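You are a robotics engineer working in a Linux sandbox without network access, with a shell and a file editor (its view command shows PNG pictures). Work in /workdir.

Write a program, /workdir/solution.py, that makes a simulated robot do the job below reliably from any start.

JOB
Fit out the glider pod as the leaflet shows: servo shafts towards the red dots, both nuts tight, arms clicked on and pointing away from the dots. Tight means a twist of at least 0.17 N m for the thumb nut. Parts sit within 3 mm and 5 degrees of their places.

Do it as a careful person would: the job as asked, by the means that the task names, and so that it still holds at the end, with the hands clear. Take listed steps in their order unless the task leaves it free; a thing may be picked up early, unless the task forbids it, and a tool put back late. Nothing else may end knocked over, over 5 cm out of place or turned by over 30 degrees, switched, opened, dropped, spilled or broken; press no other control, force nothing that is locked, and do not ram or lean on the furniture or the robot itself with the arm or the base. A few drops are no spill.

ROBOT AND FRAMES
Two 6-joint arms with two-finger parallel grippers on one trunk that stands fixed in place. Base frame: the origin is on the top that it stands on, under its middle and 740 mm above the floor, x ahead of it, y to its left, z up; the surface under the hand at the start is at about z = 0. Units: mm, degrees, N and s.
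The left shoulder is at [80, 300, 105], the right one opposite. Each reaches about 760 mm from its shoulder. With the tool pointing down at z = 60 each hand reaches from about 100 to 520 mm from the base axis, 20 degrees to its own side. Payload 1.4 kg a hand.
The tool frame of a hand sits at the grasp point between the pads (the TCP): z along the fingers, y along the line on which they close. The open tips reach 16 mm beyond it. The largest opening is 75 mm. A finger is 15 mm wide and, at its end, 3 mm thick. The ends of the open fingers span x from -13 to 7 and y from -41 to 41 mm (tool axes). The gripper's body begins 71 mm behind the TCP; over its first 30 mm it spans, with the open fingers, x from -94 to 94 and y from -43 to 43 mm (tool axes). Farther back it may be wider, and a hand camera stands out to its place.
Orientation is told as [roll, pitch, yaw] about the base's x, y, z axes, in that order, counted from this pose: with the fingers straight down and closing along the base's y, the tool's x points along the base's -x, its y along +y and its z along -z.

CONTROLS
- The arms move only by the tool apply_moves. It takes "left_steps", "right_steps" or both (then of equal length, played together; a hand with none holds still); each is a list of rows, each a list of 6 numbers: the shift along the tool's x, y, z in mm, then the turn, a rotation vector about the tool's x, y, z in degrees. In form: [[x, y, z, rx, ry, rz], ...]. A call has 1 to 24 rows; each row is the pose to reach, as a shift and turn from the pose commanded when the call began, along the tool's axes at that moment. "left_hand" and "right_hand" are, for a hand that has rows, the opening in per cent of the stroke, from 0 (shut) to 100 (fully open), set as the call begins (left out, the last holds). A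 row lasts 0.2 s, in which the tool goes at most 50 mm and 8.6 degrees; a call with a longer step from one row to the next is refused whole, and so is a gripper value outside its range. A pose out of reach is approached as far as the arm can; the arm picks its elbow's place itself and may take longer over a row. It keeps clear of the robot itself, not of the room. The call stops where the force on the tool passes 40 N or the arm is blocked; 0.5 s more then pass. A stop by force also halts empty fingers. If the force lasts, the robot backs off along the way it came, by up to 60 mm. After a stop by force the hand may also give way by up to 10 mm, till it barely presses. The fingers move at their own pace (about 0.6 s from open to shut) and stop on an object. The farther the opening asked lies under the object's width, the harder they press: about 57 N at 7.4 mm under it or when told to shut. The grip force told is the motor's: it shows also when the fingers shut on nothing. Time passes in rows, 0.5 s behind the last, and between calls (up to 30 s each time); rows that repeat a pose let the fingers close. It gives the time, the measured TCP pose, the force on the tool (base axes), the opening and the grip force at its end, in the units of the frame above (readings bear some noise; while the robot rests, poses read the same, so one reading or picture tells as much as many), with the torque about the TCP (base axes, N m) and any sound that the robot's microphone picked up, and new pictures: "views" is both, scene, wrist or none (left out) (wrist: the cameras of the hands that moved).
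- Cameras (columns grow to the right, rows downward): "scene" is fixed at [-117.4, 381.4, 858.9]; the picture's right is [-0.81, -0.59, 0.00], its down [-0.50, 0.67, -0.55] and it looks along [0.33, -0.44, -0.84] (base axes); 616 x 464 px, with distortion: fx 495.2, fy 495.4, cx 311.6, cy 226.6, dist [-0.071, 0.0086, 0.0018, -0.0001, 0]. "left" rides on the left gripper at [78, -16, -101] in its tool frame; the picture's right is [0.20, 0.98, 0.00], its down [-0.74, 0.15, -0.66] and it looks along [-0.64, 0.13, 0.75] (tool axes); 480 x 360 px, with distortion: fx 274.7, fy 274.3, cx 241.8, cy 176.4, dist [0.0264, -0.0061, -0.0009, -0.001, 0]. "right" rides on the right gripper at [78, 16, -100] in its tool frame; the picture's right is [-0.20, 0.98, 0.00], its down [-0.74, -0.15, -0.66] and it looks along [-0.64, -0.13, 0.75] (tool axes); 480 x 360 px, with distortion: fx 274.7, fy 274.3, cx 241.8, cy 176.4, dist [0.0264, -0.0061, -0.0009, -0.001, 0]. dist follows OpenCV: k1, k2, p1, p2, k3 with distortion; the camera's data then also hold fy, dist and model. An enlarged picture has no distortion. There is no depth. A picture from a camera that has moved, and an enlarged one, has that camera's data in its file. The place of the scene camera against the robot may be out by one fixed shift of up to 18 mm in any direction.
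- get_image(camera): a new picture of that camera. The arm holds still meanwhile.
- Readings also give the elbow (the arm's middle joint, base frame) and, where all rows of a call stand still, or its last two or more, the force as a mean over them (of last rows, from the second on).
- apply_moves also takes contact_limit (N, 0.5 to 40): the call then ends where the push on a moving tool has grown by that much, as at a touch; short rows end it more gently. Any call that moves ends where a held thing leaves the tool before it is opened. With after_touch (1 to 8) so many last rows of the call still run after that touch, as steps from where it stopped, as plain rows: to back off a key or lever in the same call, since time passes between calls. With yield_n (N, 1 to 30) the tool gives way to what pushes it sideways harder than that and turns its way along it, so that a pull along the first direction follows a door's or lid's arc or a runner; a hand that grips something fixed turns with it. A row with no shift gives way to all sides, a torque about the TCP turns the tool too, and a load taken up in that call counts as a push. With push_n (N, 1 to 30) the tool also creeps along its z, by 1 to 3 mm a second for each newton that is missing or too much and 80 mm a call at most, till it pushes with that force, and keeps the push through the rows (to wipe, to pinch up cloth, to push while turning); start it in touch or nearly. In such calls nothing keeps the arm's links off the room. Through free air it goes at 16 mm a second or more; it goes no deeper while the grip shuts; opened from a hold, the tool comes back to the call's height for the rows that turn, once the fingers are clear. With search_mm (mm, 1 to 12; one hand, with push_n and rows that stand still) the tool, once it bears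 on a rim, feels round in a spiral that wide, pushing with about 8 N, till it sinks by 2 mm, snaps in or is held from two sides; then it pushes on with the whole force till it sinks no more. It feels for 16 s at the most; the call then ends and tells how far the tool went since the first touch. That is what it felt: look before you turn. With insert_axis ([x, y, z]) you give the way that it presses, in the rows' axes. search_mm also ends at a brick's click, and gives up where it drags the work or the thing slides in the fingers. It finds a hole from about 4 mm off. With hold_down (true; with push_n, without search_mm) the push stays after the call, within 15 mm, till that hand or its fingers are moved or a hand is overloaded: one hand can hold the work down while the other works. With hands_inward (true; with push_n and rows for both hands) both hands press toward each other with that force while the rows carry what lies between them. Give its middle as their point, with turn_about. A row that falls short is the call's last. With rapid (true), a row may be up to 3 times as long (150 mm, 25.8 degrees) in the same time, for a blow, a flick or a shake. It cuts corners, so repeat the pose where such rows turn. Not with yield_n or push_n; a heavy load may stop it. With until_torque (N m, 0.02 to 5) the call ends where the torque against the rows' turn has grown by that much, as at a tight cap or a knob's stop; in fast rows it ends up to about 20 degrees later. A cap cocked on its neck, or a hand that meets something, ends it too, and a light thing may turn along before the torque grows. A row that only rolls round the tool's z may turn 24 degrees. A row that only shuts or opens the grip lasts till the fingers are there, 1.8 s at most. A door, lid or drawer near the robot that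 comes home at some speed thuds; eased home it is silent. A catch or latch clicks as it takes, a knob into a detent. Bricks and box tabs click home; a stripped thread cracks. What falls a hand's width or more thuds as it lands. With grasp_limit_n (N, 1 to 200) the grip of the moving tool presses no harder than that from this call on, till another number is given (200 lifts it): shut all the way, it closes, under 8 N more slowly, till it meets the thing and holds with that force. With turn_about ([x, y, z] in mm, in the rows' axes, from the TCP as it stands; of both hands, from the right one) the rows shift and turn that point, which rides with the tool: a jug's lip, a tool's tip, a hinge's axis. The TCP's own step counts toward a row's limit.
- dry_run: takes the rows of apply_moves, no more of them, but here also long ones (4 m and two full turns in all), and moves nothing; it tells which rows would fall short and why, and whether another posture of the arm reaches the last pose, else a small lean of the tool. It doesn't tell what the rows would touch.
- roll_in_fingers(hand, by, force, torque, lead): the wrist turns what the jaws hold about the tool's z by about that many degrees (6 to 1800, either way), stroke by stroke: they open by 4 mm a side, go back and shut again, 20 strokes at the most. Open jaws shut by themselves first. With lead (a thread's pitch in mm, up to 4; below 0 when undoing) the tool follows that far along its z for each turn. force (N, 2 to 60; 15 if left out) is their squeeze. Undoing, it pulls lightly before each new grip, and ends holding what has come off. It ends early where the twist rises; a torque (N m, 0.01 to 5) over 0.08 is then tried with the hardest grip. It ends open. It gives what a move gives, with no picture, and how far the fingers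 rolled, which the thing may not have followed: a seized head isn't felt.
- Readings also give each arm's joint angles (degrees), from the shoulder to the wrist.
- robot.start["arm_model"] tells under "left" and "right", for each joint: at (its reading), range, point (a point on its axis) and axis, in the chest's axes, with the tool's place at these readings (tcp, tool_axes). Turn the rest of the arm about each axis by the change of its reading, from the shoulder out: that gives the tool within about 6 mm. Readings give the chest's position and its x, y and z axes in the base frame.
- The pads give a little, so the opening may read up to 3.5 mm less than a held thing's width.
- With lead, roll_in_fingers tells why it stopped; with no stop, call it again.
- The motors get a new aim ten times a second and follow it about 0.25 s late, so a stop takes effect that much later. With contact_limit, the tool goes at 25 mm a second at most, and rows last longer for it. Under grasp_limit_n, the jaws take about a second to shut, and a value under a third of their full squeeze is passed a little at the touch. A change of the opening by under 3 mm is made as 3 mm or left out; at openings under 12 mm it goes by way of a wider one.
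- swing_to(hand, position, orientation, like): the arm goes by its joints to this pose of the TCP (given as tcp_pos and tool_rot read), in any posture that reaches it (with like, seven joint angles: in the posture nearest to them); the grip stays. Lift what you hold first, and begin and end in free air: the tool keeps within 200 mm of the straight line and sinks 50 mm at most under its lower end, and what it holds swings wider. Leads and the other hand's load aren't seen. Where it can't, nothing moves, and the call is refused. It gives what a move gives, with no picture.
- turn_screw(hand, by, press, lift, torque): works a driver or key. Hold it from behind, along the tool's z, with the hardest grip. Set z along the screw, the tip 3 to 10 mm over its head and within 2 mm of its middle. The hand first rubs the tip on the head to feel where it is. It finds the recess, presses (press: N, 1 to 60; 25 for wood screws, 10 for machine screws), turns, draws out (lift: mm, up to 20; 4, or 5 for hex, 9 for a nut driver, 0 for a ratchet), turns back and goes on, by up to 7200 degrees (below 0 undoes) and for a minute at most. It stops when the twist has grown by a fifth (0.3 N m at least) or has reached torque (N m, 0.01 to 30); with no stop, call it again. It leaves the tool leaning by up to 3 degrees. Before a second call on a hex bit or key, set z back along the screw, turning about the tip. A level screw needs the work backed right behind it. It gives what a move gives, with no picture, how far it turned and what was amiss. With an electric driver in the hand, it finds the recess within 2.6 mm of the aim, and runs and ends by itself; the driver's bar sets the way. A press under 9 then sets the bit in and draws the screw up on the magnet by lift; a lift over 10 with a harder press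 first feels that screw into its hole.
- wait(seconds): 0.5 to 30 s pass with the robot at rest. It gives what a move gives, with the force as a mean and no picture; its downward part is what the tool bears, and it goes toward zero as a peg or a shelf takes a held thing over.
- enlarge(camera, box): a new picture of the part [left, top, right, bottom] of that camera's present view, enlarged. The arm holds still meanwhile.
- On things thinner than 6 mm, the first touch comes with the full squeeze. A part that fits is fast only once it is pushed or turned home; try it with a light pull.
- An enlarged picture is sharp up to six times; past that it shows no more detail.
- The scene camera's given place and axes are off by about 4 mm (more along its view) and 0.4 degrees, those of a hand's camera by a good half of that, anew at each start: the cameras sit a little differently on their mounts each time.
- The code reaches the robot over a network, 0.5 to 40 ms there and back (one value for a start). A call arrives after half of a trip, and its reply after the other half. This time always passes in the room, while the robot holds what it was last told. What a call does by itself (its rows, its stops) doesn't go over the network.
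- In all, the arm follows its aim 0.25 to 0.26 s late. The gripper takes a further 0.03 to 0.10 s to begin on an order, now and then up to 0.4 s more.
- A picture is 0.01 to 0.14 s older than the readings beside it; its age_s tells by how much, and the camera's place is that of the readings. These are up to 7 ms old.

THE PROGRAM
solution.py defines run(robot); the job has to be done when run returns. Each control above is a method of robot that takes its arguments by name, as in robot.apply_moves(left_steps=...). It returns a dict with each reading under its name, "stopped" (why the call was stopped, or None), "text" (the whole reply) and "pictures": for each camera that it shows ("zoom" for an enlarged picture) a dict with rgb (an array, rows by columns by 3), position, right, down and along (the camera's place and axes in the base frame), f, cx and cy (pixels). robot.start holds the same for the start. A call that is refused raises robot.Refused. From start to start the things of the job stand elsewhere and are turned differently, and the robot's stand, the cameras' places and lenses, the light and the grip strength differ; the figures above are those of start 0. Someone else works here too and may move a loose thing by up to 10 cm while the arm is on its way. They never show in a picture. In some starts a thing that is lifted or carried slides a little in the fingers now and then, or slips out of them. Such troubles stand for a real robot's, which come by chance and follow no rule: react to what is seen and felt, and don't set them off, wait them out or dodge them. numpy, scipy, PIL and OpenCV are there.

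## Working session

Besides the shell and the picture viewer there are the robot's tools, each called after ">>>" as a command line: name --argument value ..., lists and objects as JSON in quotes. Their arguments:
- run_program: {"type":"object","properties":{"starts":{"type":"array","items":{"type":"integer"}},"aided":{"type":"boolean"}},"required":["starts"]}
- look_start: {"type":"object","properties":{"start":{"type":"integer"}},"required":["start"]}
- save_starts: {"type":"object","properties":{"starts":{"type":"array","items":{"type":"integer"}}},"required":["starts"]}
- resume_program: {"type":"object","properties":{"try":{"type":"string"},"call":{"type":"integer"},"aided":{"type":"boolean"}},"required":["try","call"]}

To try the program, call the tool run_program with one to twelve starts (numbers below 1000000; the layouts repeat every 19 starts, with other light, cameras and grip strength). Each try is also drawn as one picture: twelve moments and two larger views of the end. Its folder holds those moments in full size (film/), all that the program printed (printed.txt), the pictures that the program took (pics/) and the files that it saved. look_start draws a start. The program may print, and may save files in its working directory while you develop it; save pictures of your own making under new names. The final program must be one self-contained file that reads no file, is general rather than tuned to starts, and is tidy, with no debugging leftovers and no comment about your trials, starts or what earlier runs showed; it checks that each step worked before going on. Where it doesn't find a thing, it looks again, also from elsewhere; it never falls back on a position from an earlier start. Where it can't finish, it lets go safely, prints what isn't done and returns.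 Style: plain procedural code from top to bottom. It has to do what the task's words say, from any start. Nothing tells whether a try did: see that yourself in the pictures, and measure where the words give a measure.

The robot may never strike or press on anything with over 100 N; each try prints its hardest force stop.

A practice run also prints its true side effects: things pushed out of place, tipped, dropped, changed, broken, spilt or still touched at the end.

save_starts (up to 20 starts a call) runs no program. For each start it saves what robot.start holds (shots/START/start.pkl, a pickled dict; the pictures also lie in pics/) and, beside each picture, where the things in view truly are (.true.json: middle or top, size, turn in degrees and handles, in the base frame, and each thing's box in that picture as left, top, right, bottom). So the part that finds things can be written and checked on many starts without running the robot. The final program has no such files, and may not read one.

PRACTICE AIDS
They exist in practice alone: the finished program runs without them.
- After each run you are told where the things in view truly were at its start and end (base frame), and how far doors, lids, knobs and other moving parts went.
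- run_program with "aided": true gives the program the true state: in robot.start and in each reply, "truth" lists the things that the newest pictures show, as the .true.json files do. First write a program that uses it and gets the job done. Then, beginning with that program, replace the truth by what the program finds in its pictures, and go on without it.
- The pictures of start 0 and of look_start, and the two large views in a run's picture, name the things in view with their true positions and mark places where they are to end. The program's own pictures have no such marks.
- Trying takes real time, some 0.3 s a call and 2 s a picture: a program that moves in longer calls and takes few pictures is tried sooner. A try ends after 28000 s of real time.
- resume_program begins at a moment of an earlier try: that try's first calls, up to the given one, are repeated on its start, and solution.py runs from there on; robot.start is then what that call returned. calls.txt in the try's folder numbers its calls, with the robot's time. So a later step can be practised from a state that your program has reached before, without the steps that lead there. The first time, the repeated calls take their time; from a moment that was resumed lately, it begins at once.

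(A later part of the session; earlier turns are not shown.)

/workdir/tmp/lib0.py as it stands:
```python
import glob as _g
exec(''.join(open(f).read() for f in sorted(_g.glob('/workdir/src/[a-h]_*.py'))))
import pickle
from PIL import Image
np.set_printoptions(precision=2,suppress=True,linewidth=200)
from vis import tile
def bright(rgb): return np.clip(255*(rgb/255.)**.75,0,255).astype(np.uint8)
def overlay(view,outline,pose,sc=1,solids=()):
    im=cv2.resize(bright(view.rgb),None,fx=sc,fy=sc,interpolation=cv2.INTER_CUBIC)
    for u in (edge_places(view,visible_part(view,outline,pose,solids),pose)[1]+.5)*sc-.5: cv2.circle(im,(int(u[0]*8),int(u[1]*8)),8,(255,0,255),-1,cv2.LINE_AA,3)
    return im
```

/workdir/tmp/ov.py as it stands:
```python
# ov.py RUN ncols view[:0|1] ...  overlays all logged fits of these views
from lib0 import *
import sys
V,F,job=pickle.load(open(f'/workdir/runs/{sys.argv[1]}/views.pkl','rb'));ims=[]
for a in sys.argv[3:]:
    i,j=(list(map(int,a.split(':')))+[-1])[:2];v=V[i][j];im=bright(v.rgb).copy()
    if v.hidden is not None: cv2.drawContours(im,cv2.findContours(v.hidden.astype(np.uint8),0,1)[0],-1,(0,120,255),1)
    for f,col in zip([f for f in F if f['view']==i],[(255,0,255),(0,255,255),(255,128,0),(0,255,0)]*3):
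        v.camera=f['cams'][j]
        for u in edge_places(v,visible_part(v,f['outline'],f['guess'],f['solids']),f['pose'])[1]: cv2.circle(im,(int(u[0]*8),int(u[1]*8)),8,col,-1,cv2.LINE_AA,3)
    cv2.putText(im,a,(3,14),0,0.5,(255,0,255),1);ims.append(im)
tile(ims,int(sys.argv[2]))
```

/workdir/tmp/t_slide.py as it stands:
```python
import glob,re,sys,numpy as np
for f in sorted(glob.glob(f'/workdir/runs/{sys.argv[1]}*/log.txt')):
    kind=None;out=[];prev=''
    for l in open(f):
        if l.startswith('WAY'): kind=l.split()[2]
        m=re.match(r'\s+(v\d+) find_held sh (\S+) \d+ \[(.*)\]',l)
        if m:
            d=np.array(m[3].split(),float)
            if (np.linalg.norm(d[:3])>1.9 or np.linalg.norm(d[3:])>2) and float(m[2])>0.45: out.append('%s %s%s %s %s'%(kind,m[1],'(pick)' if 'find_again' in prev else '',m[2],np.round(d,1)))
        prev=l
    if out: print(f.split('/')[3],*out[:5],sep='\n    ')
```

>>> run_program --starts '[112,113,114,115,116,117,118,119,120,121,123,126]'

```text
start 112: the program ran to its end; ended at 943 s after 767 calls; force stops 0; side effects: none; picture: runs/022_start112/film.png
truly, at the start (base frame, mm): standard servo middle [256.0, 293.0, 23.0], turned 45.0 degrees; standard servo middle [258.0, 108.0, 23.0], turned 21.0 degrees; standard servo middle [320.0, 121.0, 23.0], turned -161.0 degrees; clamp frame middle [314.0, -85.0, 18.0], turned -90.0 degrees; receiver battery middle [290.0, 211.0, 15.0], turned -170.0 degrees; servo arm middle [286.0, -243.0, 21.0], turned -90.0 degrees; thumb nut middle [121.0, -199.0, 7.0], turned -40.0 degrees; thumb nut middle [129.0, -355.0, 7.0], turned 127.0 degrees; top spar middle [294.0, 343.0, 15.0], turned 0.0 degrees; top spar middle [294.0, 374.0, 15.0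], turned 0.0 degrees; trailing edge strip middle [294.0, 405.0, 18.0], turned 0.0 degrees; leading edge strip middle [294.0, 436.0, 20.0], turned 0.0 degrees; slotted spar middle [294.0, 467.0, 19.0], turned 0.0 degrees; slotted spar middle [294.0, 498.0, 19.0], turned 0.0 degrees; glider leaflet middle [527.0, 70.0, 133.0], turned -96.0 degrees
truly, at the end (base frame, mm): standard servo middle [185.0, 0.0, 53.0], turned -90.0 degrees; standard servo middle [185.0, 45.0, 53.0], turned -90.0 degrees; standard servo middle [185.0, -45.0, 53.0], turned -90.0 degrees; clamp frame middle [185.0, 1.0, 60.0], turned -90.0 degrees; receiver battery middle [290.0, 211.0, 15.0], turned -170.0 degrees; servo arm middle [234.0, -243.0, 21.0], turned -90.0 degrees; servo arm middle [286.0, -243.0, 21.0], turned -90.0 degrees; thumb nut middle [185.0, -90.0, 69.0], turned -8.0 degrees; thumb nut middle [129.0, -355.0, 7.0], turned 127.0 degrees; top spar middle [294.0, 374.0, 15.0], turned 0.0 degrees; trailing edge strip middle [294.0, 405.0, 18.0], turned 0.0 degrees; top spar middle [294.0, 343.0, 15.0], turned 0.0 degrees; leading edge strip middle [294.0, 436.0, 20.0], turned 0.0 degrees; slotted spar middle [294.0, 467.0, 19.0], turned 0.0 degrees; slotted spar middle [294.0, 498.0, 19.0], turned 0.0 degrees; wing joiner rod middle [367.0, 625.0, 24.0], turned -90.0 degrees
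Stopped: the nut doesn't go into its place. Not fitted: nut (1), arm (3), battery (1).

start 113: the program ran to its end; ended at 1142 s after 888 calls; force stops 0; side effects: none; picture: runs/022_start113/film.png
truly, at the start (base frame, mm): standard servo middle [479.0, 274.0, 23.0], turned -33.0 degrees; standard servo middle [348.0, 233.0, 23.0], turned -174.0 degrees; clamp frame middle [414.0, -85.0, 18.0], turned -90.0 degrees; servo arm middle [282.0, -243.0, 21.0], turned -90.0 degrees; servo arm middle [334.0, -243.0, 21.0], turned -90.0 degrees; servo arm middle [386.0, -243.0, 21.0], turned -90.0 degrees; thumb nut middle [206.0, -199.0, 7.0], turned 34.0 degrees; thumb nut middle [268.0, -281.0, 15.0], turned -109.0 degrees; top spar middle [394.0, 343.0, 15.0], turned 0.0 degrees; top spar middle [394.0, 374.0, 15.0], turned 0.0 degrees; trailing edge strip middle [394.0, 405.0, 18.0], turned 0.0 degrees; leading edge strip middle [394.0, 436.0, 20.0], turned 0.0 degrees; slotted spar middle [394.0, 467.0, 19.0], turned 0.0 degrees; slotted spar middle [394.0, 498.0, 19.0], turned 0.0 degrees; glider leaflet middle [640.0, -63.0, 133.0], turned -91.0 degrees; wing joiner rod middle [467.0, 625.0, 24.0], turned -90.0 degrees
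truly, at the end (base frame, mm): standard servo middle [285.0, -45.0, 53.0], turned -90.0 degrees; standard servo middle [285.0, 45.0, 53.0], turned -90.0 degrees; standard servo middle [285.0, 0.0, 53.0], turned -90.0 degrees; clamp frame middle [285.0, 1.0, 60.0], turned -90.0 degrees; receiver battery middle [285.0, 152.0, 57.0], turned -90.0 degrees; thumb nut middle [285.0, 90.0, 69.0], turned 62.0 degrees; top spar middle [394.0, 374.0, 15.0], turned 0.0 degrees; trailing edge strip middle [394.0, 405.0, 18.0], turned 0.0 degrees; top spar middle [394.0, 343.0, 15.0], turned 0.0 degrees; leading edge strip middle [394.0, 436.0, 20.0], turned 0.0 degrees; slotted spar middle [394.0, 467.0, 19.0], turned 0.0 degrees; slotted spar middle [394.0, 498.0, 19.0], turned 0.0 degrees; wing joiner rod middle [467.0, 625.0, 24.0], turned -90.0 degrees; locating rod middle [501.0, 625.0, 23.0], turned -90.0 degrees
The pod is fitted out.

start 114: the program ran to its end; ended at 2414 s after 1526 calls; force stops 0; side effects: none; picture: runs/022_start114/film.png
truly, at the start (base frame, mm): standard servo middle [398.0, -132.0, 23.0], turned -71.0 degrees; standard servo middle [329.0, 180.0, 23.0], turned -80.0 degrees; clamp frame middle [314.0, -85.0, 18.0], turned -90.0 degrees; receiver battery middle [245.0, 281.0, 15.0], turned -135.0 degrees; servo arm middle [182.0, -243.0, 21.0], turned -90.0 degrees; servo arm middle [234.0, -243.0, 21.0], turned -90.0 degrees; servo arm middle [286.0, -243.0, 21.0], turned -90.0 degrees; thumb nut middle [404.0, -300.0, 7.0], turned 134.0 degrees; thumb nut middle [226.0, -365.0, 7.0], turned -72.0 degrees; top spar middle [294.0, 343.0, 15.0], turned 0.0 degrees; top spar middle [294.0, 374.0, 15.0],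 turned 0.0 degrees; trailing edge strip middle [294.0, 405.0, 18.0], turned 0.0 degrees; leading edge strip middle [294.0, 436.0, 20.0], turned 0.0 degrees; slotted spar middle [294.0, 467.0, 19.0], turned 0.0 degrees; slotted spar middle [294.0, 498.0, 19.0], turned 0.0 degrees; glider leaflet middle [543.0, -30.0, 133.0], turned -90.0 degrees
truly, at the end (base frame, mm): standard servo middle [185.0, 0.0, 53.0], turned -90.0 degrees; standard servo middle [185.0, -45.0, 53.0], turned -90.0 degrees; clamp frame middle [185.0, 1.0, 60.0], turned -90.0 degrees; receiver battery middle [245.0, 281.0, 15.0], turned -135.0 degrees; servo arm middle [182.0, -235.0, 16.0], turned -126.0 degrees; servo arm middle [234.0, -243.0, 21.0], turned -90.0 degrees; servo arm middle [286.0, -243.0, 21.0], turned -90.0 degrees; thumb nut middle [185.0, -90.0, 69.0], turned -104.0 degrees; thumb nut middle [183.0, -255.0, 20.0], turned -43.0 degrees; top spar middle [294.0, 374.0, 15.0], turned 0.0 degrees; trailing edge strip middle [294.0, 405.0, 18.0], turned 0.0 degrees; top spar middle [294.0, 343.0, 15.0], turned 0.0 degrees; leading edge strip middle [294.0, 436.0, 20.0], turned 0.0 degrees; slotted spar middle [294.0, 467.0, 19.0], turned 0.0 degrees; slotted spar middle [294.0, 498.0, 19.0], turned 0.0 degrees; wing joiner rod middle [367.0, 625.0, 24.0], turned -90.0 degrees
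Stopped: no nut is to be found within reach. Not fitted: nut (1), arm (3), battery (1).

start 115: the program ran to its end; ended at 1181 s after 880 calls; force stops 0; side effects: none; picture: runs/022_start115/film.png
truly, at the start (base frame, mm): standard servo middle [464.0, 234.0, 23.0], turned 32.0 degrees; standard servo middle [395.0, 51.0, 23.0], turned -107.0 degrees; standard servo middle [419.0, 136.0, 23.0], turned -106.0 degrees; clamp frame middle [414.0, -85.0, 18.0], turned -90.0 degrees; receiver battery middle [397.0, 225.0, 15.0], turned 45.0 degrees; servo arm middle [282.0, -243.0, 21.0], turned -90.0 degrees; servo arm middle [334.0, -243.0, 21.0], turned -90.0 degrees; servo arm middle [386.0, -243.0, 21.0], turned -90.0 degrees; thumb nut middle [483.0, -55.0, 7.0], turned 13.0 degrees; thumb nut middle [243.0, -318.0, 7.0], turned -38.0 degrees; top spar middle [394.0, 343.0, 15.0], turned 0.0 degrees; top spar middle [394.0, 374.0, 15.0], turned 0.0 degrees; trailing edge strip middle [394.0, 405.0, 18.0], turned 0.0 degrees; leading edge strip middle [394.0, 436.0, 20.0], turned 0.0 degrees; slotted spar middle [394.0, 467.0, 19.0], turned 0.0 degrees; slotted spar middle [394.0, 498.0, 19.0], turned 0.0 degrees
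truly, at the end (base frame, mm): standard servo middle [285.0, 45.0, 53.0], turned -90.0 degrees; standard servo middle [285.0, 0.0, 53.0], turned -90.0 degrees; standard servo middle [285.0, -45.0, 53.0], turned -90.0 degrees; clamp frame middle [285.0, 0.0, 60.0], turned 90.0 degrees; receiver battery middle [285.0, 152.0, 57.0], turned -90.0 degrees; servo arm middle [285.0, 45.0, 76.0], turned -89.0 degrees; servo arm middle [284.0, 0.0, 76.0], turned -90.0 degrees; servo arm middle [284.0, -45.0, 76.0], turned -90.0 degrees; thumb nut middle [285.0, 90.0, 69.0], turned 146.0 degrees; thumb nut middle [285.0, -90.0, 69.0], turned -58.0 degrees; top spar middle [394.0, 374.0, 15.0], turned 0.0 degrees; trailing edge strip middle [394.0, 405.0, 18.0], turned 0.0 degrees; top spar middle [394.0, 343.0, 15.0], turned 0.0 degrees; leading edge strip middle [394.0, 436.0, 20.0], turned 0.0 degrees; slotted spar middle [394.0, 467.0, 19.0], turned 0.0 degrees; slotted spar middle [394.0, 498.0, 19.0], turned 0.0 degrees
The pod is fitted out.

start 116: the program crashed; ended at 131 s after 95 calls; force stops 0; side effects: none; picture: runs/022_start116/film.png
truly, at the start (base frame, mm): standard servo middle [388.0, 82.0, 23.0], turned 47.0 degrees; standard servo middle [323.0, 241.0, 23.0], turned -85.0 degrees; standard servo middle [341.0, -197.0, 23.0], turned -41.0 degrees; clamp frame middle [414.0, -85.0, 18.0], turned -90.0 degrees; receiver battery middle [511.0, 268.0, 15.0], turned -158.0 degrees; servo arm middle [282.0, -243.0, 21.0], turned -90.0 degrees; servo arm middle [334.0, -243.0, 21.0], turned -90.0 degrees; servo arm middle [386.0, -243.0, 21.0], turned -90.0 degrees; thumb nut middle [191.0, -229.0, 7.0], turned 152.0 degrees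; thumb nut middle [472.0, -175.0, 7.0], turned -85.0 degrees; top spar middle [394.0, 343.0, 15.0], turned 0.0 degrees; top spar middle [394.0, 374.0, 15.0], turned 0.0 degrees; trailing edge strip middle [394.0, 405.0, 18.0], turned 0.0 degrees; leading edge strip middle [394.0, 436.0, 20.0], turned 0.0 degrees; slotted spar middle [394.0, 467.0, 19.0], turned 0.0 degrees; slotted spar middle [394.0, 498.0, 19.0], turned 0.0 degrees
truly, at the end (base frame, mm): standard servo middle [388.0, 82.0, 23.0], turned 47.0 degrees; standard servo middle [323.0, 241.0, 23.0], turned -85.0 degrees; standard servo middle [341.0, -197.0, 23.0], turned -41.0 degrees; clamp frame middle [414.0, -85.0, 18.0], turned -90.0 degrees; receiver battery middle [511.0, 268.0, 15.0], turned -158.0 degrees; servo arm middle [282.0, -243.0, 21.0], turned -90.0 degrees; servo arm middle [334.0, -243.0, 21.0], turned -90.0 degrees; servo arm middle [386.0, -243.0, 21.0], turned -90.0 degrees; thumb nut middle [191.0, -229.0, 7.0], turned 152.0 degrees; thumb nut middle [472.0, -175.0, 7.0], turned -85.0 degrees; glider leaflet middle [643.0, -30.0, 133.0], turned -90.0 degrees; top spar middle [394.0, 343.0, 15.0], turned 0.0 degrees; top spar middle [394.0, 374.0, 15.0], turned 0.0 degrees; trailing edge strip middle [394.0, 405.0, 18.0], turned 0.0 degrees
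Traceback (most recent call last):
  File "solution.py", line 1419, in run
    try: _run(robot)
         ~~~~^^^^^^^
  File "solution.py", line 1318, in run
    take_stock(job)
    ~~~~~~~~~~^^^^^
  File "solution.py", line 1409, in take_stock
    if not RESUME: _take_stock(job)
                   ~~~~~~~~~~~^^^^^
  File "solution.py", line 1379, in g
    r=f(*a,**k);after(r,*a,**k);return r
  File "solution.py", line 858, in take_stock
    views += measure_arm(job, hand)
             ~~~~~~~~~~~^^^^^^^^^^^
  File "solution.py", line 792, in measure_arm
    park(job, hand)
    ~~~~^^^^^^^^^^^
  File "solution.py", line 651, in park
    if abs(hand.joints - end).max() > 8:
           ~~~~~~~~~~~~^~~~~
TypeError: unsupported operand type(s) for -: 'float' and 'NoneType'

start 117: the program ran to its end; ended at 1216 s after 868 calls; force stops 0; side effects: none; picture: runs/022_start117/film.png
truly, at the start (base frame, mm): standard servo middle [152.0, 159.0, 23.0], turned -113.0 degrees; standard servo middle [307.0, 97.0, 23.0], turned 35.0 degrees; standard servo middle [401.0, -82.0, 23.0], turned 45.0 degrees; clamp frame middle [314.0, -185.0, 18.0], turned -90.0 degrees; receiver battery middle [289.0, -37.0, 15.0], turned 66.0 degrees; servo arm middle [182.0, -343.0, 21.0], turned -90.0 degrees; servo arm middle [234.0, -343.0, 21.0], turned -90.0 degrees; servo arm middle [286.0, -343.0, 21.0], turned -90.0 degrees; thumb nut middle [241.0, -278.0, 7.0], turned -135.0 degrees; thumb nut middle [380.0, -350.0, 7.0], turned -139.0 degrees; trailing edge strip middle [294.0, 305.0, 18.0], turned 0.0 degrees; top spar middle [294.0, 274.0, 15.0], turned 0.0 degrees; leading edge strip middle [294.0, 336.0, 20.0], turned 0.0 degrees; top spar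 middle [294.0, 243.0, 15.0], turned 0.0 degrees; slotted spar middle [294.0, 367.0, 19.0], turned 0.0 degrees; slotted spar middle [294.0, 398.0, 19.0], turned 0.0 degrees
truly, at the end (base frame, mm): standard servo middle [185.0, -55.0, 53.0], turned -90.0 degrees; standard servo middle [185.0, -100.0, 53.0], turned -90.0 degrees; standard servo middle [185.0, -145.0, 53.0], turned -90.0 degrees; clamp frame middle [186.0, -99.0, 60.0], turned 90.0 degrees; receiver battery middle [185.0, 52.0, 57.0], turned 90.0 degrees; servo arm middle [185.0, -54.0, 76.0], turned -91.0 degrees; servo arm middle [185.0, -100.0, 76.0], turned -89.0 degrees; servo arm middle [185.0, -145.0, 76.0], turned -90.0 degrees; thumb nut middle [185.0, -10.0, 69.0], turned -48.0 degrees; thumb nut middle [185.0, -190.0, 69.0], turned -16.0 degrees; slotted spar middle [294.0, 367.0, 19.0], turned 0.0 degrees; slotted spar middle [294.0, 398.0, 19.0], turned 0.0 degrees; leading edge strip middle [294.0, 336.0, 20.0], turned 0.0 degrees; trailing edge strip middle [294.0, 305.0, 18.0], turned 0.0 degrees; top spar middle [294.0, 274.0, 15.0], turned 0.0 degrees; top spar middle [294.0, 243.0, 15.0], turned 0.0 degrees
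The pod is fitted out.

start 118: the program ran to its end; ended at 1058 s after 791 calls; force stops 0; side effects: none; picture: runs/022_start118/film.png
truly, at the start (base frame, mm): standard servo middle [403.0, -26.0, 23.0], turned 162.0 degrees; standard servo middle [346.0, 158.0, 23.0], turned -53.0 degrees; standard servo middle [477.0, 23.0, 23.0], turned -149.0 degrees; clamp frame middle [414.0, -185.0, 18.0], turned -90.0 degrees; receiver battery middle [487.0, 98.0, 15.0], turned 79.0 degrees; servo arm middle [282.0, -343.0, 21.0], turned -90.0 degrees; servo arm middle [334.0, -343.0, 21.0], turned -90.0 degrees; servo arm middle [386.0, -343.0, 21.0], turned -90.0 degrees; thumb nut middle [466.0, -384.0, 7.0], turned 119.0 degrees; thumb nut middle [221.0, -276.0, 7.0], turned 153.0 degrees; trailing edge strip middle [394.0, 305.0, 18.0], turned 0.0 degrees; top spar middle [394.0, 274.0, 15.0], turned 0.0 degrees; leading edge strip middle [394.0, 336.0, 20.0], turned 0.0 degrees; top spar middle [394.0, 243.0, 15.0], turned 0.0 degrees; slotted spar middle [394.0, 367.0, 19.0], turned 0.0 degrees; slotted spar middle [394.0, 398.0, 19.0], turned 0.0 degrees
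truly, at the end (base frame, mm): standard servo middle [285.0, -100.0, 53.0], turned -90.0 degrees; standard servo middle [285.0, -145.0, 53.0], turned -90.0 degrees; standard servo middle [285.0, -55.0, 53.0], turned -90.0 degrees; clamp frame middle [285.0, -100.0, 60.0], turned -90.0 degrees; receiver battery middle [285.0, 51.0, 57.0], turned -90.0 degrees; servo arm middle [284.0, -55.0, 76.0], turned -90.0 degrees; servo arm middle [284.0, -100.0, 76.0], turned -89.0 degrees; servo arm middle [285.0, -145.0, 76.0], turned -90.0 degrees; thumb nut middle [285.0, -190.0, 69.0], turned 80.0 degrees; thumb nut middle [285.0, -10.0, 69.0], turned -77.0 degrees; slotted spar middle [394.0, 367.0, 19.0], turned 0.0 degrees; slotted spar middle [394.0, 398.0, 19.0], turned 0.0 degrees; leading edge strip middle [394.0, 336.0, 20.0], turned 0.0 degrees; trailing edge strip middle [394.0, 305.0, 18.0], turned 0.0 degrees; top spar middle [394.0, 274.0, 15.0], turned 0.0 degrees; top spar middle [394.0, 243.0, 15.0], turned 0.0 degrees
The pod is fitted out.

start 119: the program ran to its end; ended at 1088 s after 778 calls; force stops 0; side effects: none; picture: runs/022_start119/film.png
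truly, at the start (base frame, mm): standard servo middle [408.0, 261.0, 23.0], turned 137.0 degrees; standard servo middle [337.0, 189.0, 23.0], turned -28.0 degrees; standard servo middle [264.0, 288.0, 23.0], turned 23.0 degrees; clamp frame middle [314.0, -85.0, 18.0], turned -90.0 degrees; receiver battery middle [300.0, 97.0, 15.0], turned -119.0 degrees; servo arm middle [182.0, -243.0, 21.0], turned -90.0 degrees; servo arm middle [234.0, -243.0, 21.0], turned -90.0 degrees; servo arm middle [286.0, -243.0, 21.0], turned -90.0 degrees; thumb nut middle [275.0, -360.0, 7.0], turned 73.0 degrees; thumb nut middle [411.0, -44.0, 7.0], turned -101.0 degrees; top spar middle [294.0, 343.0, 15.0], turned 0.0 degrees; top spar middle [294.0, 374.0, 15.0], turned 0.0 degrees; trailing edge strip middle [294.0, 405.0, 18.0], turned 0.0 degrees; leading edge strip middle [294.0, 436.0, 20.0], turned 0.0 degrees; slotted spar middle [294.0, 467.0, 19.0], turned 0.0 degrees; slotted spar middle [294.0, 498.0, 19.0], turned 0.0 degrees
truly, at the end (base frame, mm): standard servo middle [185.0, 45.0, 53.0], turned -90.0 degrees; standard servo middle [185.0, -45.0, 53.0], turned -90.0 degrees; standard servo middle [185.0, 0.0, 53.0], turned -90.0 degrees; clamp frame middle [186.0, -1.0, 60.0], turned -90.0 degrees; receiver battery middle [186.0, 152.0, 57.0], turned 90.0 degrees; servo arm middle [184.0, 45.0, 76.0], turned -91.0 degrees; servo arm middle [185.0, 0.0, 76.0], turned -90.0 degrees; servo arm middle [184.0, -45.0, 76.0], turned -91.0 degrees; thumb nut middle [185.0, -90.0, 69.0], turned -135.0 degrees; thumb nut middle [185.0, 90.0, 69.0], turned 83.0 degrees; top spar middle [294.0, 374.0, 15.0], turned 0.0 degrees; trailing edge strip middle [294.0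, 405.0, 18.0], turned 0.0 degrees; top spar middle [294.0, 343.0, 15.0], turned 0.0 degrees; leading edge strip middle [294.0, 436.0, 20.0], turned 0.0 degrees; slotted spar middle [294.0, 467.0, 19.0], turned 0.0 degrees; slotted spar middle [294.0, 498.0, 19.0], turned 0.0 degrees
The pod is fitted out.

start 120: the program ran to its end; ended at 1130 s after 885 calls; force stops 0; side effects: none; picture: runs/022_start120/film.png
truly, at the start (base frame, mm): standard servo middle [451.0, 36.0, 23.0], turned -123.0 degrees; standard servo middle [308.0, 164.0, 23.0], turned 163.0 degrees; standard servo middle [507.0, 335.0, 23.0], turned 77.0 degrees; clamp frame middle [364.0, -35.0, 18.0], turned -90.0 degrees; receiver battery middle [417.0, 265.0, 15.0], turned 14.0 degrees; servo arm middle [232.0, -193.0, 21.0], turned -90.0 degrees; servo arm middle [284.0, -193.0, 21.0], turned -90.0 degrees; servo arm middle [336.0, -193.0, 21.0], turned -90.0 degrees; thumb nut middle [356.0, 103.0, 7.0], turned -13.0 degrees; thumb nut middle [52.0, -100.0, 7.0], turned 97.0 degrees; top spar middle [344.0, 393.0, 15.0], turned 0.0 degrees; top spar middle [344.0, 424.0, 15.0], turned 0.0 degrees; trailing edge strip middle [344.0, 455.0, 18.0], turned 0.0 degrees; leading edge strip middle [344.0, 486.0, 20.0], turned 0.0 degrees; slotted spar middle [344.0, 517.0, 19.0], turned 0.0 degrees; slotted spar middle [344.0, 548.0, 19.0], turned 0.0 degrees
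truly, at the end (base frame, mm): standard servo middle [235.0, 5.0, 53.0], turned -90.0 degrees; standard servo middle [235.0, 50.0, 53.0], turned -90.0 degrees; standard servo middle [235.0, 95.0, 53.0], turned -90.0 degrees; clamp frame middle [235.0, 49.0, 60.0], turned -90.0 degrees; receiver battery middle [235.0, 202.0, 57.0], turned -90.0 degrees; servo arm middle [235.0, 95.0, 76.0], turned -89.0 degrees; servo arm middle [234.0, 50.0, 76.0], turned -90.0 degrees; servo arm middle [235.0, 5.0, 76.0], turned -89.0 degrees; thumb nut middle [235.0, -40.0, 69.0], turned 22.0 degrees; thumb nut middle [235.0, 140.0, 69.0], turned -10.0 degrees; top spar middle [344.0, 393.0, 15.0], turned 0.0 degrees; top spar middle [344.0, 424.0, 15.0], turned 0.0 degrees; trailing edge strip middle [344.0, 455.0, 18.0], turned 0.0 degrees; leading edge strip middle [344.0, 486.0, 20.0], turned 0.0 degrees; slotted spar middle [344.0, 517.0, 19.0], turned 0.0 degrees; slotted spar middle [344.0, 548.0, 19.0], turned 0.0 degrees
The pod is fitted out.

start 121: the program ran to its end; ended at 492 s after 368 calls; force stops 0; side effects: none; picture: runs/022_start121/film.png
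truly, at the start (base frame, mm): standard servo middle [303.0, 262.0, 23.0], turned -162.0 degrees; standard servo middle [482.0, 133.0, 23.0], turned -111.0 degrees; standard servo middle [389.0, 95.0, 23.0], turned -35.0 degrees; clamp frame middle [414.0, -85.0, 18.0], turned -90.0 degrees; servo arm middle [282.0, -243.0, 21.0], turned -90.0 degrees; servo arm middle [334.0, -243.0, 21.0], turned -90.0 degrees; servo arm middle [386.0, -243.0, 21.0], turned -90.0 degrees; thumb nut middle [496.0, -155.0, 7.0], turned -139.0 degrees; thumb nut middle [357.0, -166.0, 7.0], turned -6.0 degrees; top spar middle [394.0, 343.0, 15.0], turned 0.0 degrees; top spar middle [394.0, 374.0, 15.0], turned 0.0 degrees; trailing edge strip middle [394.0, 405.0, 18.0], turned 0.0 degrees; leading edge strip middle [394.0, 436.0, 20.0], turned 0.0 degrees; slotted spar middle [394.0, 467.0, 19.0], turned 0.0 degrees; slotted spar middle [394.0, 498.0, 19.0], turned 0.0 degrees; wing joiner rod middle [467.0, 625.0, 24.0], turned -90.0 degrees
truly, at the end (base frame, mm): standard servo middle [295.0, 312.0, 15.0], turned 154.0 degrees; standard servo middle [285.0, 0.0, 53.0], turned -90.0 degrees; clamp frame middle [414.0, -85.0, 18.0], turned -90.0 degrees; receiver battery middle [496.0, -5.0, 15.0], turned -110.0 degrees; servo arm middle [282.0, -243.0, 21.0], turned -90.0 degrees; servo arm middle [334.0, -243.0, 21.0], turned -90.0 degrees; servo arm middle [386.0, -243.0, 21.0], turned -90.0 degrees; thumb nut middle [496.0, -155.0, 7.0], turned -139.0 degrees; thumb nut middle [357.0, -166.0, 7.0], turned -6.0 degrees; top spar middle [394.0, 374.0, 15.0], turned 0.0 degrees; trailing edge strip middle [394.0, 405.0, 18.0], turned 0.0 degrees; top spar middle [394.0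, 343.0, 15.0], turned 0.0 degrees; leading edge strip middle [394.0, 436.0, 20.0], turned 0.0 degrees; slotted spar middle [394.0, 467.0, 19.0], turned 0.0 degrees; slotted spar middle [394.0, 498.0, 19.0], turned 0.0 degrees; wing joiner rod middle [467.0, 625.0, 24.0], turned -90.0 degrees
Stopped: no servo is to be found within reach. Not fitted: servo (1), frame (1), nut (2), arm (3), battery (1).

start 123: the program ran to its end; ended at 1442 s after 1107 calls; force stops 0; side effects: none; picture: runs/022_start123/film.png
truly, at the start (base frame, mm): standard servo middle [529.0, 341.0, 23.0], turned -118.0 degrees; standard servo middle [430.0, 380.0, 23.0], turned 89.0 degrees; standard servo middle [406.0, 174.0, 23.0], turned -73.0 degrees; clamp frame middle [414.0, 15.0, 18.0], turned -90.0 degrees; receiver battery middle [493.0, 171.0, 15.0], turned 129.0 degrees; servo arm middle [282.0, -143.0, 21.0], turned -90.0 degrees; servo arm middle [334.0, -143.0, 21.0], turned -90.0 degrees; servo arm middle [386.0, -143.0, 21.0], turned -90.0 degrees; thumb nut middle [352.0, -281.0, 7.0], turned 131.0 degrees; thumb nut middle [488.0, -92.0, 7.0], turned 81.0 degrees; top spar middle [394.0, 443.0, 15.0], turned 0.0 degrees; top spar middle [394.0, 474.0, 15.0], turned 0.0 degrees; trailing edge strip middle [394.0, 505.0, 18.0], turned 0.0 degrees; leading edge strip middle [394.0, 536.0, 20.0], turned 0.0 degrees; slotted spar middle [394.0, 567.0, 19.0], turned 0.0 degrees; slotted spar middle [394.0, 598.0, 19.0], turned 0.0 degrees
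truly, at the end (base frame, mm): standard servo middle [285.0, 100.0, 53.0], turned -90.0 degrees; standard servo middle [285.0, 145.0, 53.0], turned -90.0 degrees; standard servo middle [285.0, 55.0, 53.0], turned -90.0 degrees; clamp frame middle [286.0, 99.0, 60.0], turned -90.0 degrees; receiver battery middle [418.0, 172.0, 15.0], turned -132.0 degrees; servo arm middle [285.0, 100.0, 76.0], turned -91.0 degrees; servo arm middle [285.0, 145.0, 76.0], turned -91.0 degrees; servo arm middle [285.0, 55.0, 76.0], turned -90.0 degrees; thumb nut middle [285.0, 10.0, 69.0], turned 142.0 degrees; thumb nut middle [285.0, 190.0, 69.0], turned -87.0 degrees; top spar middle [394.0, 443.0, 15.0], turned 0.0 degrees; top spar middle [394.0, 474.0, 15.0], turned 0.0 degrees; trailing edge strip middle [394.0, 505.0, 18.0], turned 0.0 degrees; leading edge strip middle [394.0, 536.0, 20.0], turned 0.0 degrees; slotted spar middle [394.0, 567.0, 19.0], turned 0.0 degrees; slotted spar middle [394.0, 598.0, 19.0], turned 0.0 degrees
Stopped: no battery is to be found within reach. Not fitted: battery (1).

start 126: the program ran to its end; ended at 1201 s after 942 calls; force stops 0; side effects: none; picture: runs/022_start126/film.png
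truly, at the start (base frame, mm): standard servo middle [440.0, 201.0, 23.0], turned -95.0 degrees; standard servo middle [474.0, 320.0, 23.0], turned -139.0 degrees; standard servo middle [101.0, 48.0, 23.0], turned -68.0 degrees; clamp frame middle [414.0, 15.0, 18.0], turned -90.0 degrees; receiver battery middle [492.0, -66.0, 15.0], turned 27.0 degrees; servo arm middle [282.0, -143.0, 21.0], turned -90.0 degrees; servo arm middle [334.0, -143.0, 21.0], turned -90.0 degrees; servo arm middle [386.0, -143.0, 21.0], turned -90.0 degrees; thumb nut middle [149.0, -111.0, 7.0], turned -177.0 degrees; thumb nut middle [498.0, -146.0, 7.0], turned -54.0 degrees; top spar middle [394.0, 443.0, 15.0], turned 0.0 degrees; top spar middle [394.0, 474.0, 15.0], turned 0.0 degrees; trailing edge strip middle [394.0, 505.0, 18.0], turned 0.0 degrees; leading edge strip middle [394.0, 536.0, 20.0], turned 0.0 degrees; slotted spar middle [394.0, 567.0, 19.0], turned 0.0 degrees; slotted spar middle [394.0, 598.0, 19.0], turned 0.0 degrees
truly, at the end (base frame, mm): standard servo middle [285.0, 55.0, 53.0], turned -90.0 degrees; standard servo middle [285.0, 100.0, 53.0], turned -90.0 degrees; standard servo middle [285.0, 145.0, 53.0], turned -90.0 degrees; clamp frame middle [286.0, 99.0, 60.0], turned -90.0 degrees; receiver battery middle [286.0, 252.0, 57.0], turned 90.0 degrees; servo arm middle [285.0, 100.0, 76.0], turned -90.0 degrees; servo arm middle [285.0, 145.0, 76.0], turned -90.0 degrees; servo arm middle [285.0, 55.0, 76.0], turned -89.0 degrees; thumb nut middle [285.0, 10.0, 69.0], turned -95.0 degrees; thumb nut middle [285.0, 190.0, 69.0], turned -165.0 degrees; top spar middle [394.0, 443.0, 15.0], turned 0.0 degrees; top spar middle [394.0, 474.0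, 15.0], turned 0.0 degrees; trailing edge strip middle [394.0, 505.0, 18.0], turned 0.0 degrees; leading edge strip middle [394.0, 536.0, 20.0], turned 0.0 degrees; slotted spar middle [394.0, 567.0, 19.0], turned 0.0 degrees; slotted spar middle [394.0, 598.0, 19.0], turned 0.0 degrees
The pod is fitted out.
```

```bash
cd /workdir
python tmp/sm.py 022 560
```

```text
112 Stopped: the nut doesn't go into its place. Not fitted: nut (1), arm (3), battery (1). ::  |s#120L  |s#163L  |s#206L PICK!  |s#220L/-12 PICK!  |s#234R/12 PICK!  |s#249L g  |f#302R  |n#356R/-24 relay PICK!  |n#371R PICK!  |n#385R PICK!  |n#408R PICK!  |n#430R  |n#560R/-24 relay PICK!  |n#576R/-24 relay PICK!  |n#590R/-24 relay PICK!  |n#613R/-24 relay PICK!  |n#636R/-24 relay PICK!  |n#636R/-24 relay PICK! survey survey  |n#700R/-24 relay PICK!  |n#713R/-24 relay PICK!  |n#736R/-24 relay PICK!  |n#751R/-24 relay PICK!
113 The pod is fitted out. ::  |s#118L/12 g  |s#160L  |s#208L/12 relay  |s#235L  |f#273R g  |n#331R  |n#474R relay  |n#507L g  |a#659R re  |a#738R  |a#786R  |b#845R/24
114 Stopped: no nut is to be found within reach. Not fitted: nut (1), arm (3), battery (1). ::  |s#120L  |s#155L STOP(#173 the held thing left the tool; the commanded pose)  |s#173R survey survey  |s#270L  |f#315R  |n#368R STOP(#390 the held thing left the tool; the commanded pose)  |n#390R survey survey survey survey  |n#627R/12 relay PICK! survey survey survey survey  |n#733R relay PICK! survey survey survey survey survey survey  |n#890R/12 relay PICK! survey survey  |n#944R relay PICK! survey survey survey survey  |n#1049R relay PICK! survey survey survey survey  |n#1154R relay PICK! survey survey  |n#1210R relay PICK! survey survey survey surv
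115 The pod is fitted out. ::  |s#118L/12  |s#153L  |s#189L relay  |s#217L  |f#263R  |n#323R  |n#452R relay  |n#485L re STOP(#548 it sank and bears again, or is held from two sid) g  |a#673R  |a#720R  |a#775R/12  |b#839L
116     ~~~~~~~~~~~~^~~~~ TypeError: unsupported operand type(s) for -: 'float' and 'NoneType' :: 
117 The pod is fitted out. ::  |s#120R  |s#163L  |s#212L STOP(#226 the held thing left the tool; the commanded pose) PICK! survey survey  |s#264L  |f#299R  |n#343R  |n#486R g  |a#654R  |a#709R  |a#754R/-12 PICK!  |a#768R/-24  |b#823L
118 The pod is fitted out. ::  |s#118L/-12  |s#166L  |s#210L/12  |f#255R  |n#308R  |n#451R g  |a#607R  |a#650R  |a#699R  |b#748L
119 The pod is fitted out. ::  |s#120L  |s#163L  |s#204L  |f#244R  |n#285R  |n#418L g  |a#580R  |a#634R  |a#685R/-12  |b#736L
120 The pod is fitted out. ::  |s#119L/12  |s#160L/-12  |s#210L relay  |s#241L  |f#283L g g  |n#335L  |n#481L g g g  |a#653R g  |a#714R  |a#777R/12  |b#834L
121 to be found within reach. Not fitted: servo (1), frame (1), nut (2), arm (3), battery (1). ::  |s#118L/12 g  |s#168L  |s#216L STOP(#233 the held thing left the tool; the commanded pose) survey survey survey survey survey survey
123 Stopped: no battery is to be found within reach. Not fitted: battery (1). ::  |s#118L  |s#155L/12  |s#191L relay  |s#218L  |f#261L  |n#309R  |n#440R relay g  |n#470L g g  |a#631R/12  |a#684L/12 g re re re re  |a#833L/24  |b#882L g g LINE! ENTER!  |b#932L/12 g g STOP(#955 the held thing left the tool; the commanded pose) survey survey survey survey survey survey
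126 The pod is fitted out. ::  |s#119L g  |s#165L  |s#201L/-12  |f#239L re  |n#315L  |n#454R relay  |n#482L g g  |a#644R/12  |a#703L/12 g  |a#750L/24 re  |b#817L/24 PICK!  |b#822L/34 g g IN_PLACE!  |b#885L/workdir/tmp/sm.py:16: DeprecationWarning: 'count' is passed as positional argument
  elif 'STOP' in l and 'torque grew' not in l: out.append('STOP(%s %s)'%(w[0],re.sub(r'.*?hand\): ','',l,1)[:48]))
```

```bash
cd /workdir && sed -i "s/re.sub(r'.\*?hand\\\\): ','',l,1)/re.sub(r'.*?hand\\\\): ','',l,count=1)/" tmp/sm.py; for p in 114:173 114:390 117:226 121:233 123:955; do n=${p%:*}; c=${p#*:}; echo "== $p"; grep -B7 "^  #$c apply_moves STOP" runs/022_start$n/log.txt | grep -v find_again | sed -E 's/ M \[.*\] w/ w/; s/the commanded pose is now the measured one.*hand\)//' | cut -c1-200 | tail -5; sed -n "$((c-1)),${c}p" runs/022_start$n/calls.txt | tr '\n' ' '; echo; done
```

```text
== 114:173
    shut dz 1.53 [-0.23 -0.99 -1.53] 19.00
    v45 find_held sh 0.88 114 [-0.14  0.09 -0.04 -0.15 -0.41  0.05]
  #172 pick True  F [ 0.4 -0.4 -1.3] w 19.00 56.60 t 232.60
  #173 apply_moves STOP stopped in row 6 (left hand): the held thing left the tool; : the held thing left the tool; the commanded pose is now the measured one
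172 232.7 s enlarge 173 234.7 s apply_moves 
== 114:390
    shut dz 1.20 [ 0.21 -0.28 -1.21] 23.20
    v94 find_held sh 0.72 63 [ 0.07 -0.18 -0.    0.   -0.   -0.03]
  #389 pick True  F [ 0.7  1.3 -1.3] w 23.20 57.20 t 463.10
  #390 apply_moves STOP stopped in row 16 (right hand): the held thing left the tool; : the held thing left the tool; the commanded pose is now the measured one
389 463.1 s enlarge 390 467.2 s apply_moves 
== 117:226
    shut dz 1.72 [ 0.69  0.34 -1.82] 19.10
  #226 apply_moves STOP stopped in row 5 (left hand): the held thing left the tool; : the held thing left the tool; the commanded pose is now the measured one
225 289.3 s apply_moves 226 290.7 s apply_moves 
== 121:233
    shut dz -0.77 [ 0.66 -1.14  0.79] 18.90
    v58 find_held sh 0.92 120 [-0.11  0.15 -0.14  0.03 -0.02 -0.76]
  #232 pick True  F [-0.4 -0.2 -1. ] w 18.90 58.00 t 265.10
  #233 apply_moves STOP stopped in row 5 (left hand): the held thing left the tool; : the held thing left the tool; the commanded pose is now the measured one
232 265.1 s enlarge 233 267.0 s apply_moves 
== 123:955
    shut dz 2.43 [-0.58 -0.2  -2.09] 28.20
    shut dz -0.40 [ 0.72 -0.25 -0.04] 28.20
    v148 find_held sh 0.95 91 [-0.34  0.16 -0.   -0.02  0.03 -0.1 ]
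  #954 pick True  F [-1.7  0.7 -1.3] w 28.20 55.10 t 1199.00
  #955 apply_moves STOP stopped in row 5 (left hand): the held thing left the tool; : the held thing left the tool; the commanded pose is now the measured one
954 1199.1 s enlarge 955 1200.6 s apply_moves 
```

View /workdir/runs/022_start114/film.png

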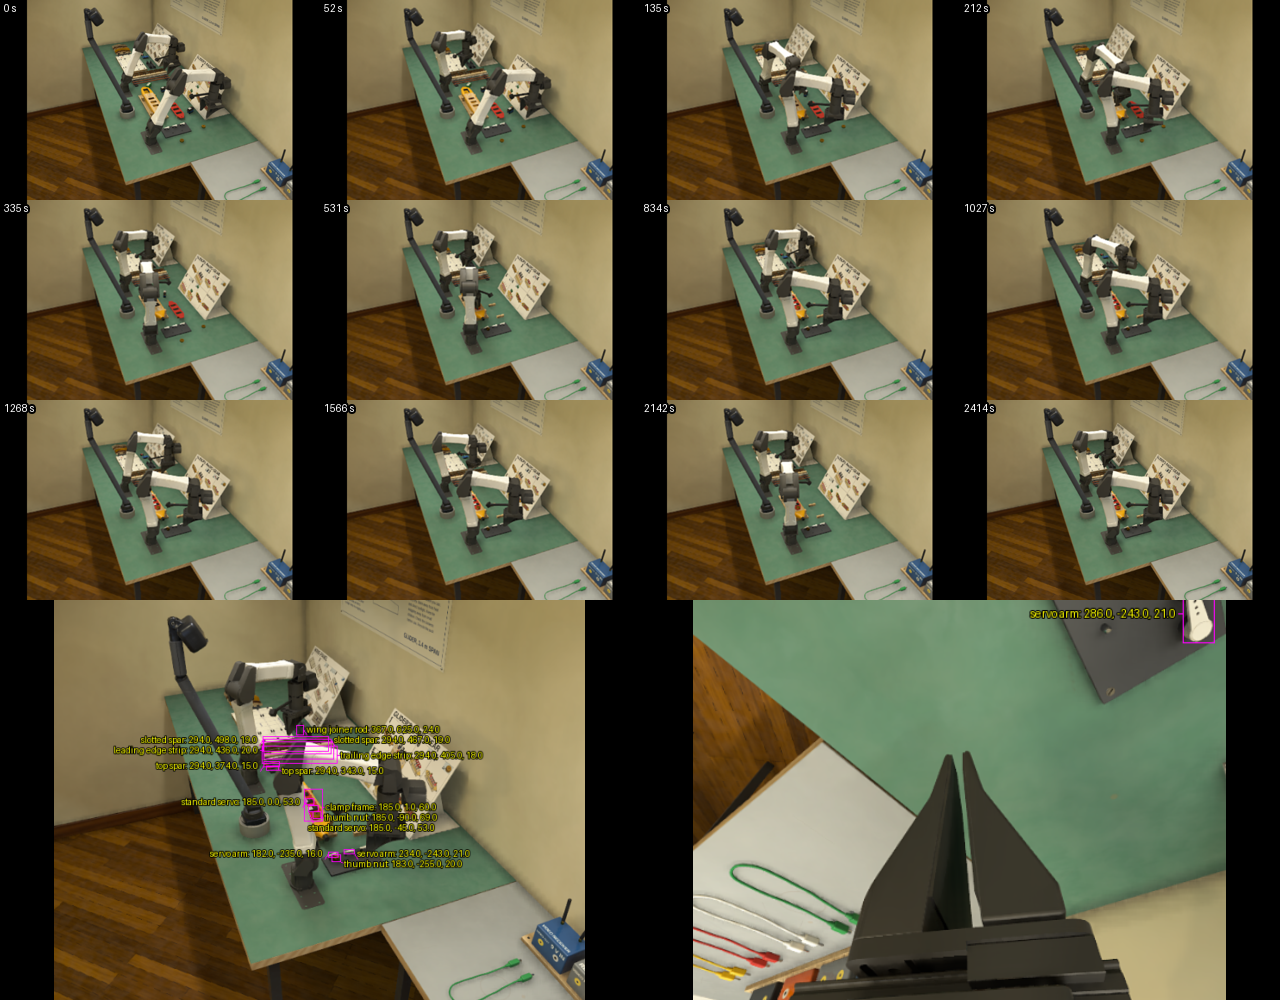

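```bash
cd /workdir && python tmp/t_slide.py 022; grep -h 'shut dz' runs/022*/log.txt | awk '{print $3}' | sort -n | awk '{a[NR]=$1} END{print NR, a[1], a[int(NR*.1)], a[int(NR/2)], a[int(NR*.9)], a[NR]}'; awk '/WAY #206/{f=1} f' runs/022_start112/log.txt | sed -E 's/ F \[.*\] w/ w/' | cut -c1-120 | head -34
```

```text
022_start113
    frame v73 0.78 [ 1.2 -0.1 -1.8  0.   0.8 -0. ]
022_start120
    frame v70 0.91 [ 2.6  0.  -0.6 -0.  -0.2  0. ]
    arm v101 0.74 [ 0.  -0.1 -0.  -0.   0.   4.1]
    arm v121 0.78 [-0.7 -0.2 -0.  -0.  -0.   3.4]
022_start123
    arm v105 0.78 [-0.  -0.2 -2.   0.   1.1  1. ]
022_start126
    frame v66 0.88 [ 0.1 -0.   0.4  0.2 -4.8  0. ]
    arm v119 0.70 [-1.4 -0.4 -0.   0.  -0.  -7. ]
    arm v119 0.67 [-1.5 -0.4 -0.1 -0.  -0.6 -7. ]
151 -4.75 -0.88 1.14 4.17 101.01
WAY #206 servo left 20 0 True [256.34 114.12   0.57] 112.12
    v53 find_again sh 0.96 134 [-0.16 -0.06 -0.73 -0.    0.    0.26]
    v53 find_again sh 0.94 131 [-0.15 -0.06 -0.72 -0.    0.    0.25]
    v53 find_again sh 0.95 133 [-0.37 -0.11 -1.11 -0.    0.   -0.1 ]
    v54 find_again sh 0.91 120 [ 0.01  0.1  -0.01 -0.   -0.   -0.09]
    v54 find_again sh 0.92 121 [ 0.01  0.1  -0.01 -0.   -0.   -0.08]
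    v54 find_again sh 0.92 121 [-0.16 -0.01 -0.26 -0.   -0.   -0.06]
    shut dz 15.54 [  0.01 -18.3  -14.85] 0.00
  #220 pick False  w 40.10 0.10 t 273.40
WAY #220 servo left 20 -12 True [256.37 113.97  -0.16] 112.30
    v55 find_again sh 0.93 138 [ 1.38  1.83  0.56 -0.   -0.    1.03]
    v55 find_again sh 0.93 138 [ 1.38  1.83  0.56 -0.   -0.    1.03]
    v55 find_again sh 0.93 130 [-0.32 -0.24 -1.12 -0.   -0.    0.09]
    v56 find_again sh 0.94 132 [-0.13  0.09  0.14 -0.   -0.   -0.11]
    v56 find_again sh 0.94 132 [-0.13  0.09  0.12 -0.   -0.   -0.1 ]
    v56 find_again sh 0.89 132 [-0.08 -0.12 -0.42 -0.   -0.    0.  ]
    shut dz 13.61 [ 5.65  0.69 -9.16] 4.00
  #234 pick False  w 39.70 0.00 t 286.30
WAY #234 servo right 20 12 True [254.12 114.4    0.54] 113.22
    v57 find_again sh 0.95 123 [-0.22 -0.06 -1.34 -0.   -0.01 -0.66]
    v57 find_again sh 0.94 122 [-0.21 -0.06 -1.36 -0.   -0.01 -0.65]
    v57 find_again sh 0.93 121 [ 1.33 -0.01 -2.18 -0.   -0.01  0.27]
    v58 find_again sh 0.92 120 [-0.56  0.33  0.48  0.   -0.01  0.02]
    v58 find_again sh 0.92 120 [-0.56  0.33  0.48  0.   -0.01  0.01]
    v58 find_again sh 0.92 120 [ 0.15  0.03 -0.48  0.   -0.01 -0.09]
    shut dz 12.33 [-3.55 -1.05 -9.26] 0.00
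  #249 pick False  w 40.10 0.00 t 308.50
WAY #249 servo left 20 0 True [254.17 113.57  -0.32] 112.58
    v59 find_again sh 0.96 135 [ 0.84 -4.    0.15 -0.    0.   -3.3 ]
    v59 find_again sh 0.96 134 [ 0.84 -4.    0.15 -0.    0.   -3.29]
    v59 find_again sh 0.94 130 [-0.18 -0.27 -0.81 -0.    0.    0.03]
    v60 find_again sh 0.91 120 [-0.12  0.32 -0.02 -0.    0.    0.02]
    v60 find_again sh 0.90 119 [-0.16  0.31 -0.08 -0.    0.    0.01]
    v60 find_again sh 0.92 121 [-0.37  0.   -0.59 -0.    0.   -0.18]
```

```bash
cd /workdir/tmp && OMP_NUM_THREADS=1 python ov.py 022_start112 3 53:0 54:0 54:1; grep 'shut dz' ../runs/022_start112/log.txt | cut -c1-60 | tr -s ' ' | tr '\n' ';'; grep -h 'shut dz' ../runs/022*/log.txt | awk '$3>3.5' | wc -l;  grep -c 'shut dz' ../runs/022*/log.txt | cut -d_ -f2 | tr '\n' ' '
```

```text
 shut dz -0.04 [ 1.5 -0.86 0.04] 19.00; shut dz -0.25 [-0.05 0.68 0.14] 19.00; shut dz 15.54 [ 0.01 -18.3 -14.85] 0.00; shut dz 13.61 [ 5.65 0.69 -9.16] 4.00; shut dz 12.33 [-3.55 -1.05 -9.26] 0.00; shut dz -1.50 [0.98 3. 2.75] 19.20; shut dz -2.14 [0.07 0.97 1.23] 19.20; shut dz 1.58 [ 0.89 0.26 -0.8 ] 54.90; shut dz 45.91 [ 17.58 1.34 -41.76] 0.00; shut dz 33.52 [ -0.99 1.67 -33.33] 0.00; shut dz 35.12 [ 1.28 -1.12 -33.33] 0.00; shut dz 35.90 [ -2.06 -2.03 -35.82] 0.00; shut dz 1.24 [-0.92 0.15 -0.95] 23.20; shut dz 73.43 [ 30.44 0.56 -65.92] 0.00; shut dz 51.12 [ 20.2 -1.08 -45.75] 0.00; shut dz 85.95 [ 40.76 -0.76 -75.94] 0.00; shut dz 101.01 [ 50.26 2.63 -88.2 ] 0.00; shut dz 51.57 [ 18.38 -1. -48.22] 0.00; shut dz 83.46 [ 37.5 0.88 -74.66] 0.00; shut dz 73.49 [ 31.44 0.88 -66.35] 0.00; shut dz 75.50 [ 31.18 0.66 -68.3 ] 0.00;19
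start112/log.txt:21 start113/log.txt:15 start114/log.txt:7 start115/log.txt:13 start116/log.txt:0 start117/log.txt:13 start118/log.txt:11 start119/log.txt:11 start120/log.txt:17 start121/log.txt:4 start123/log.txt:21 start126/log.txt:18 
```

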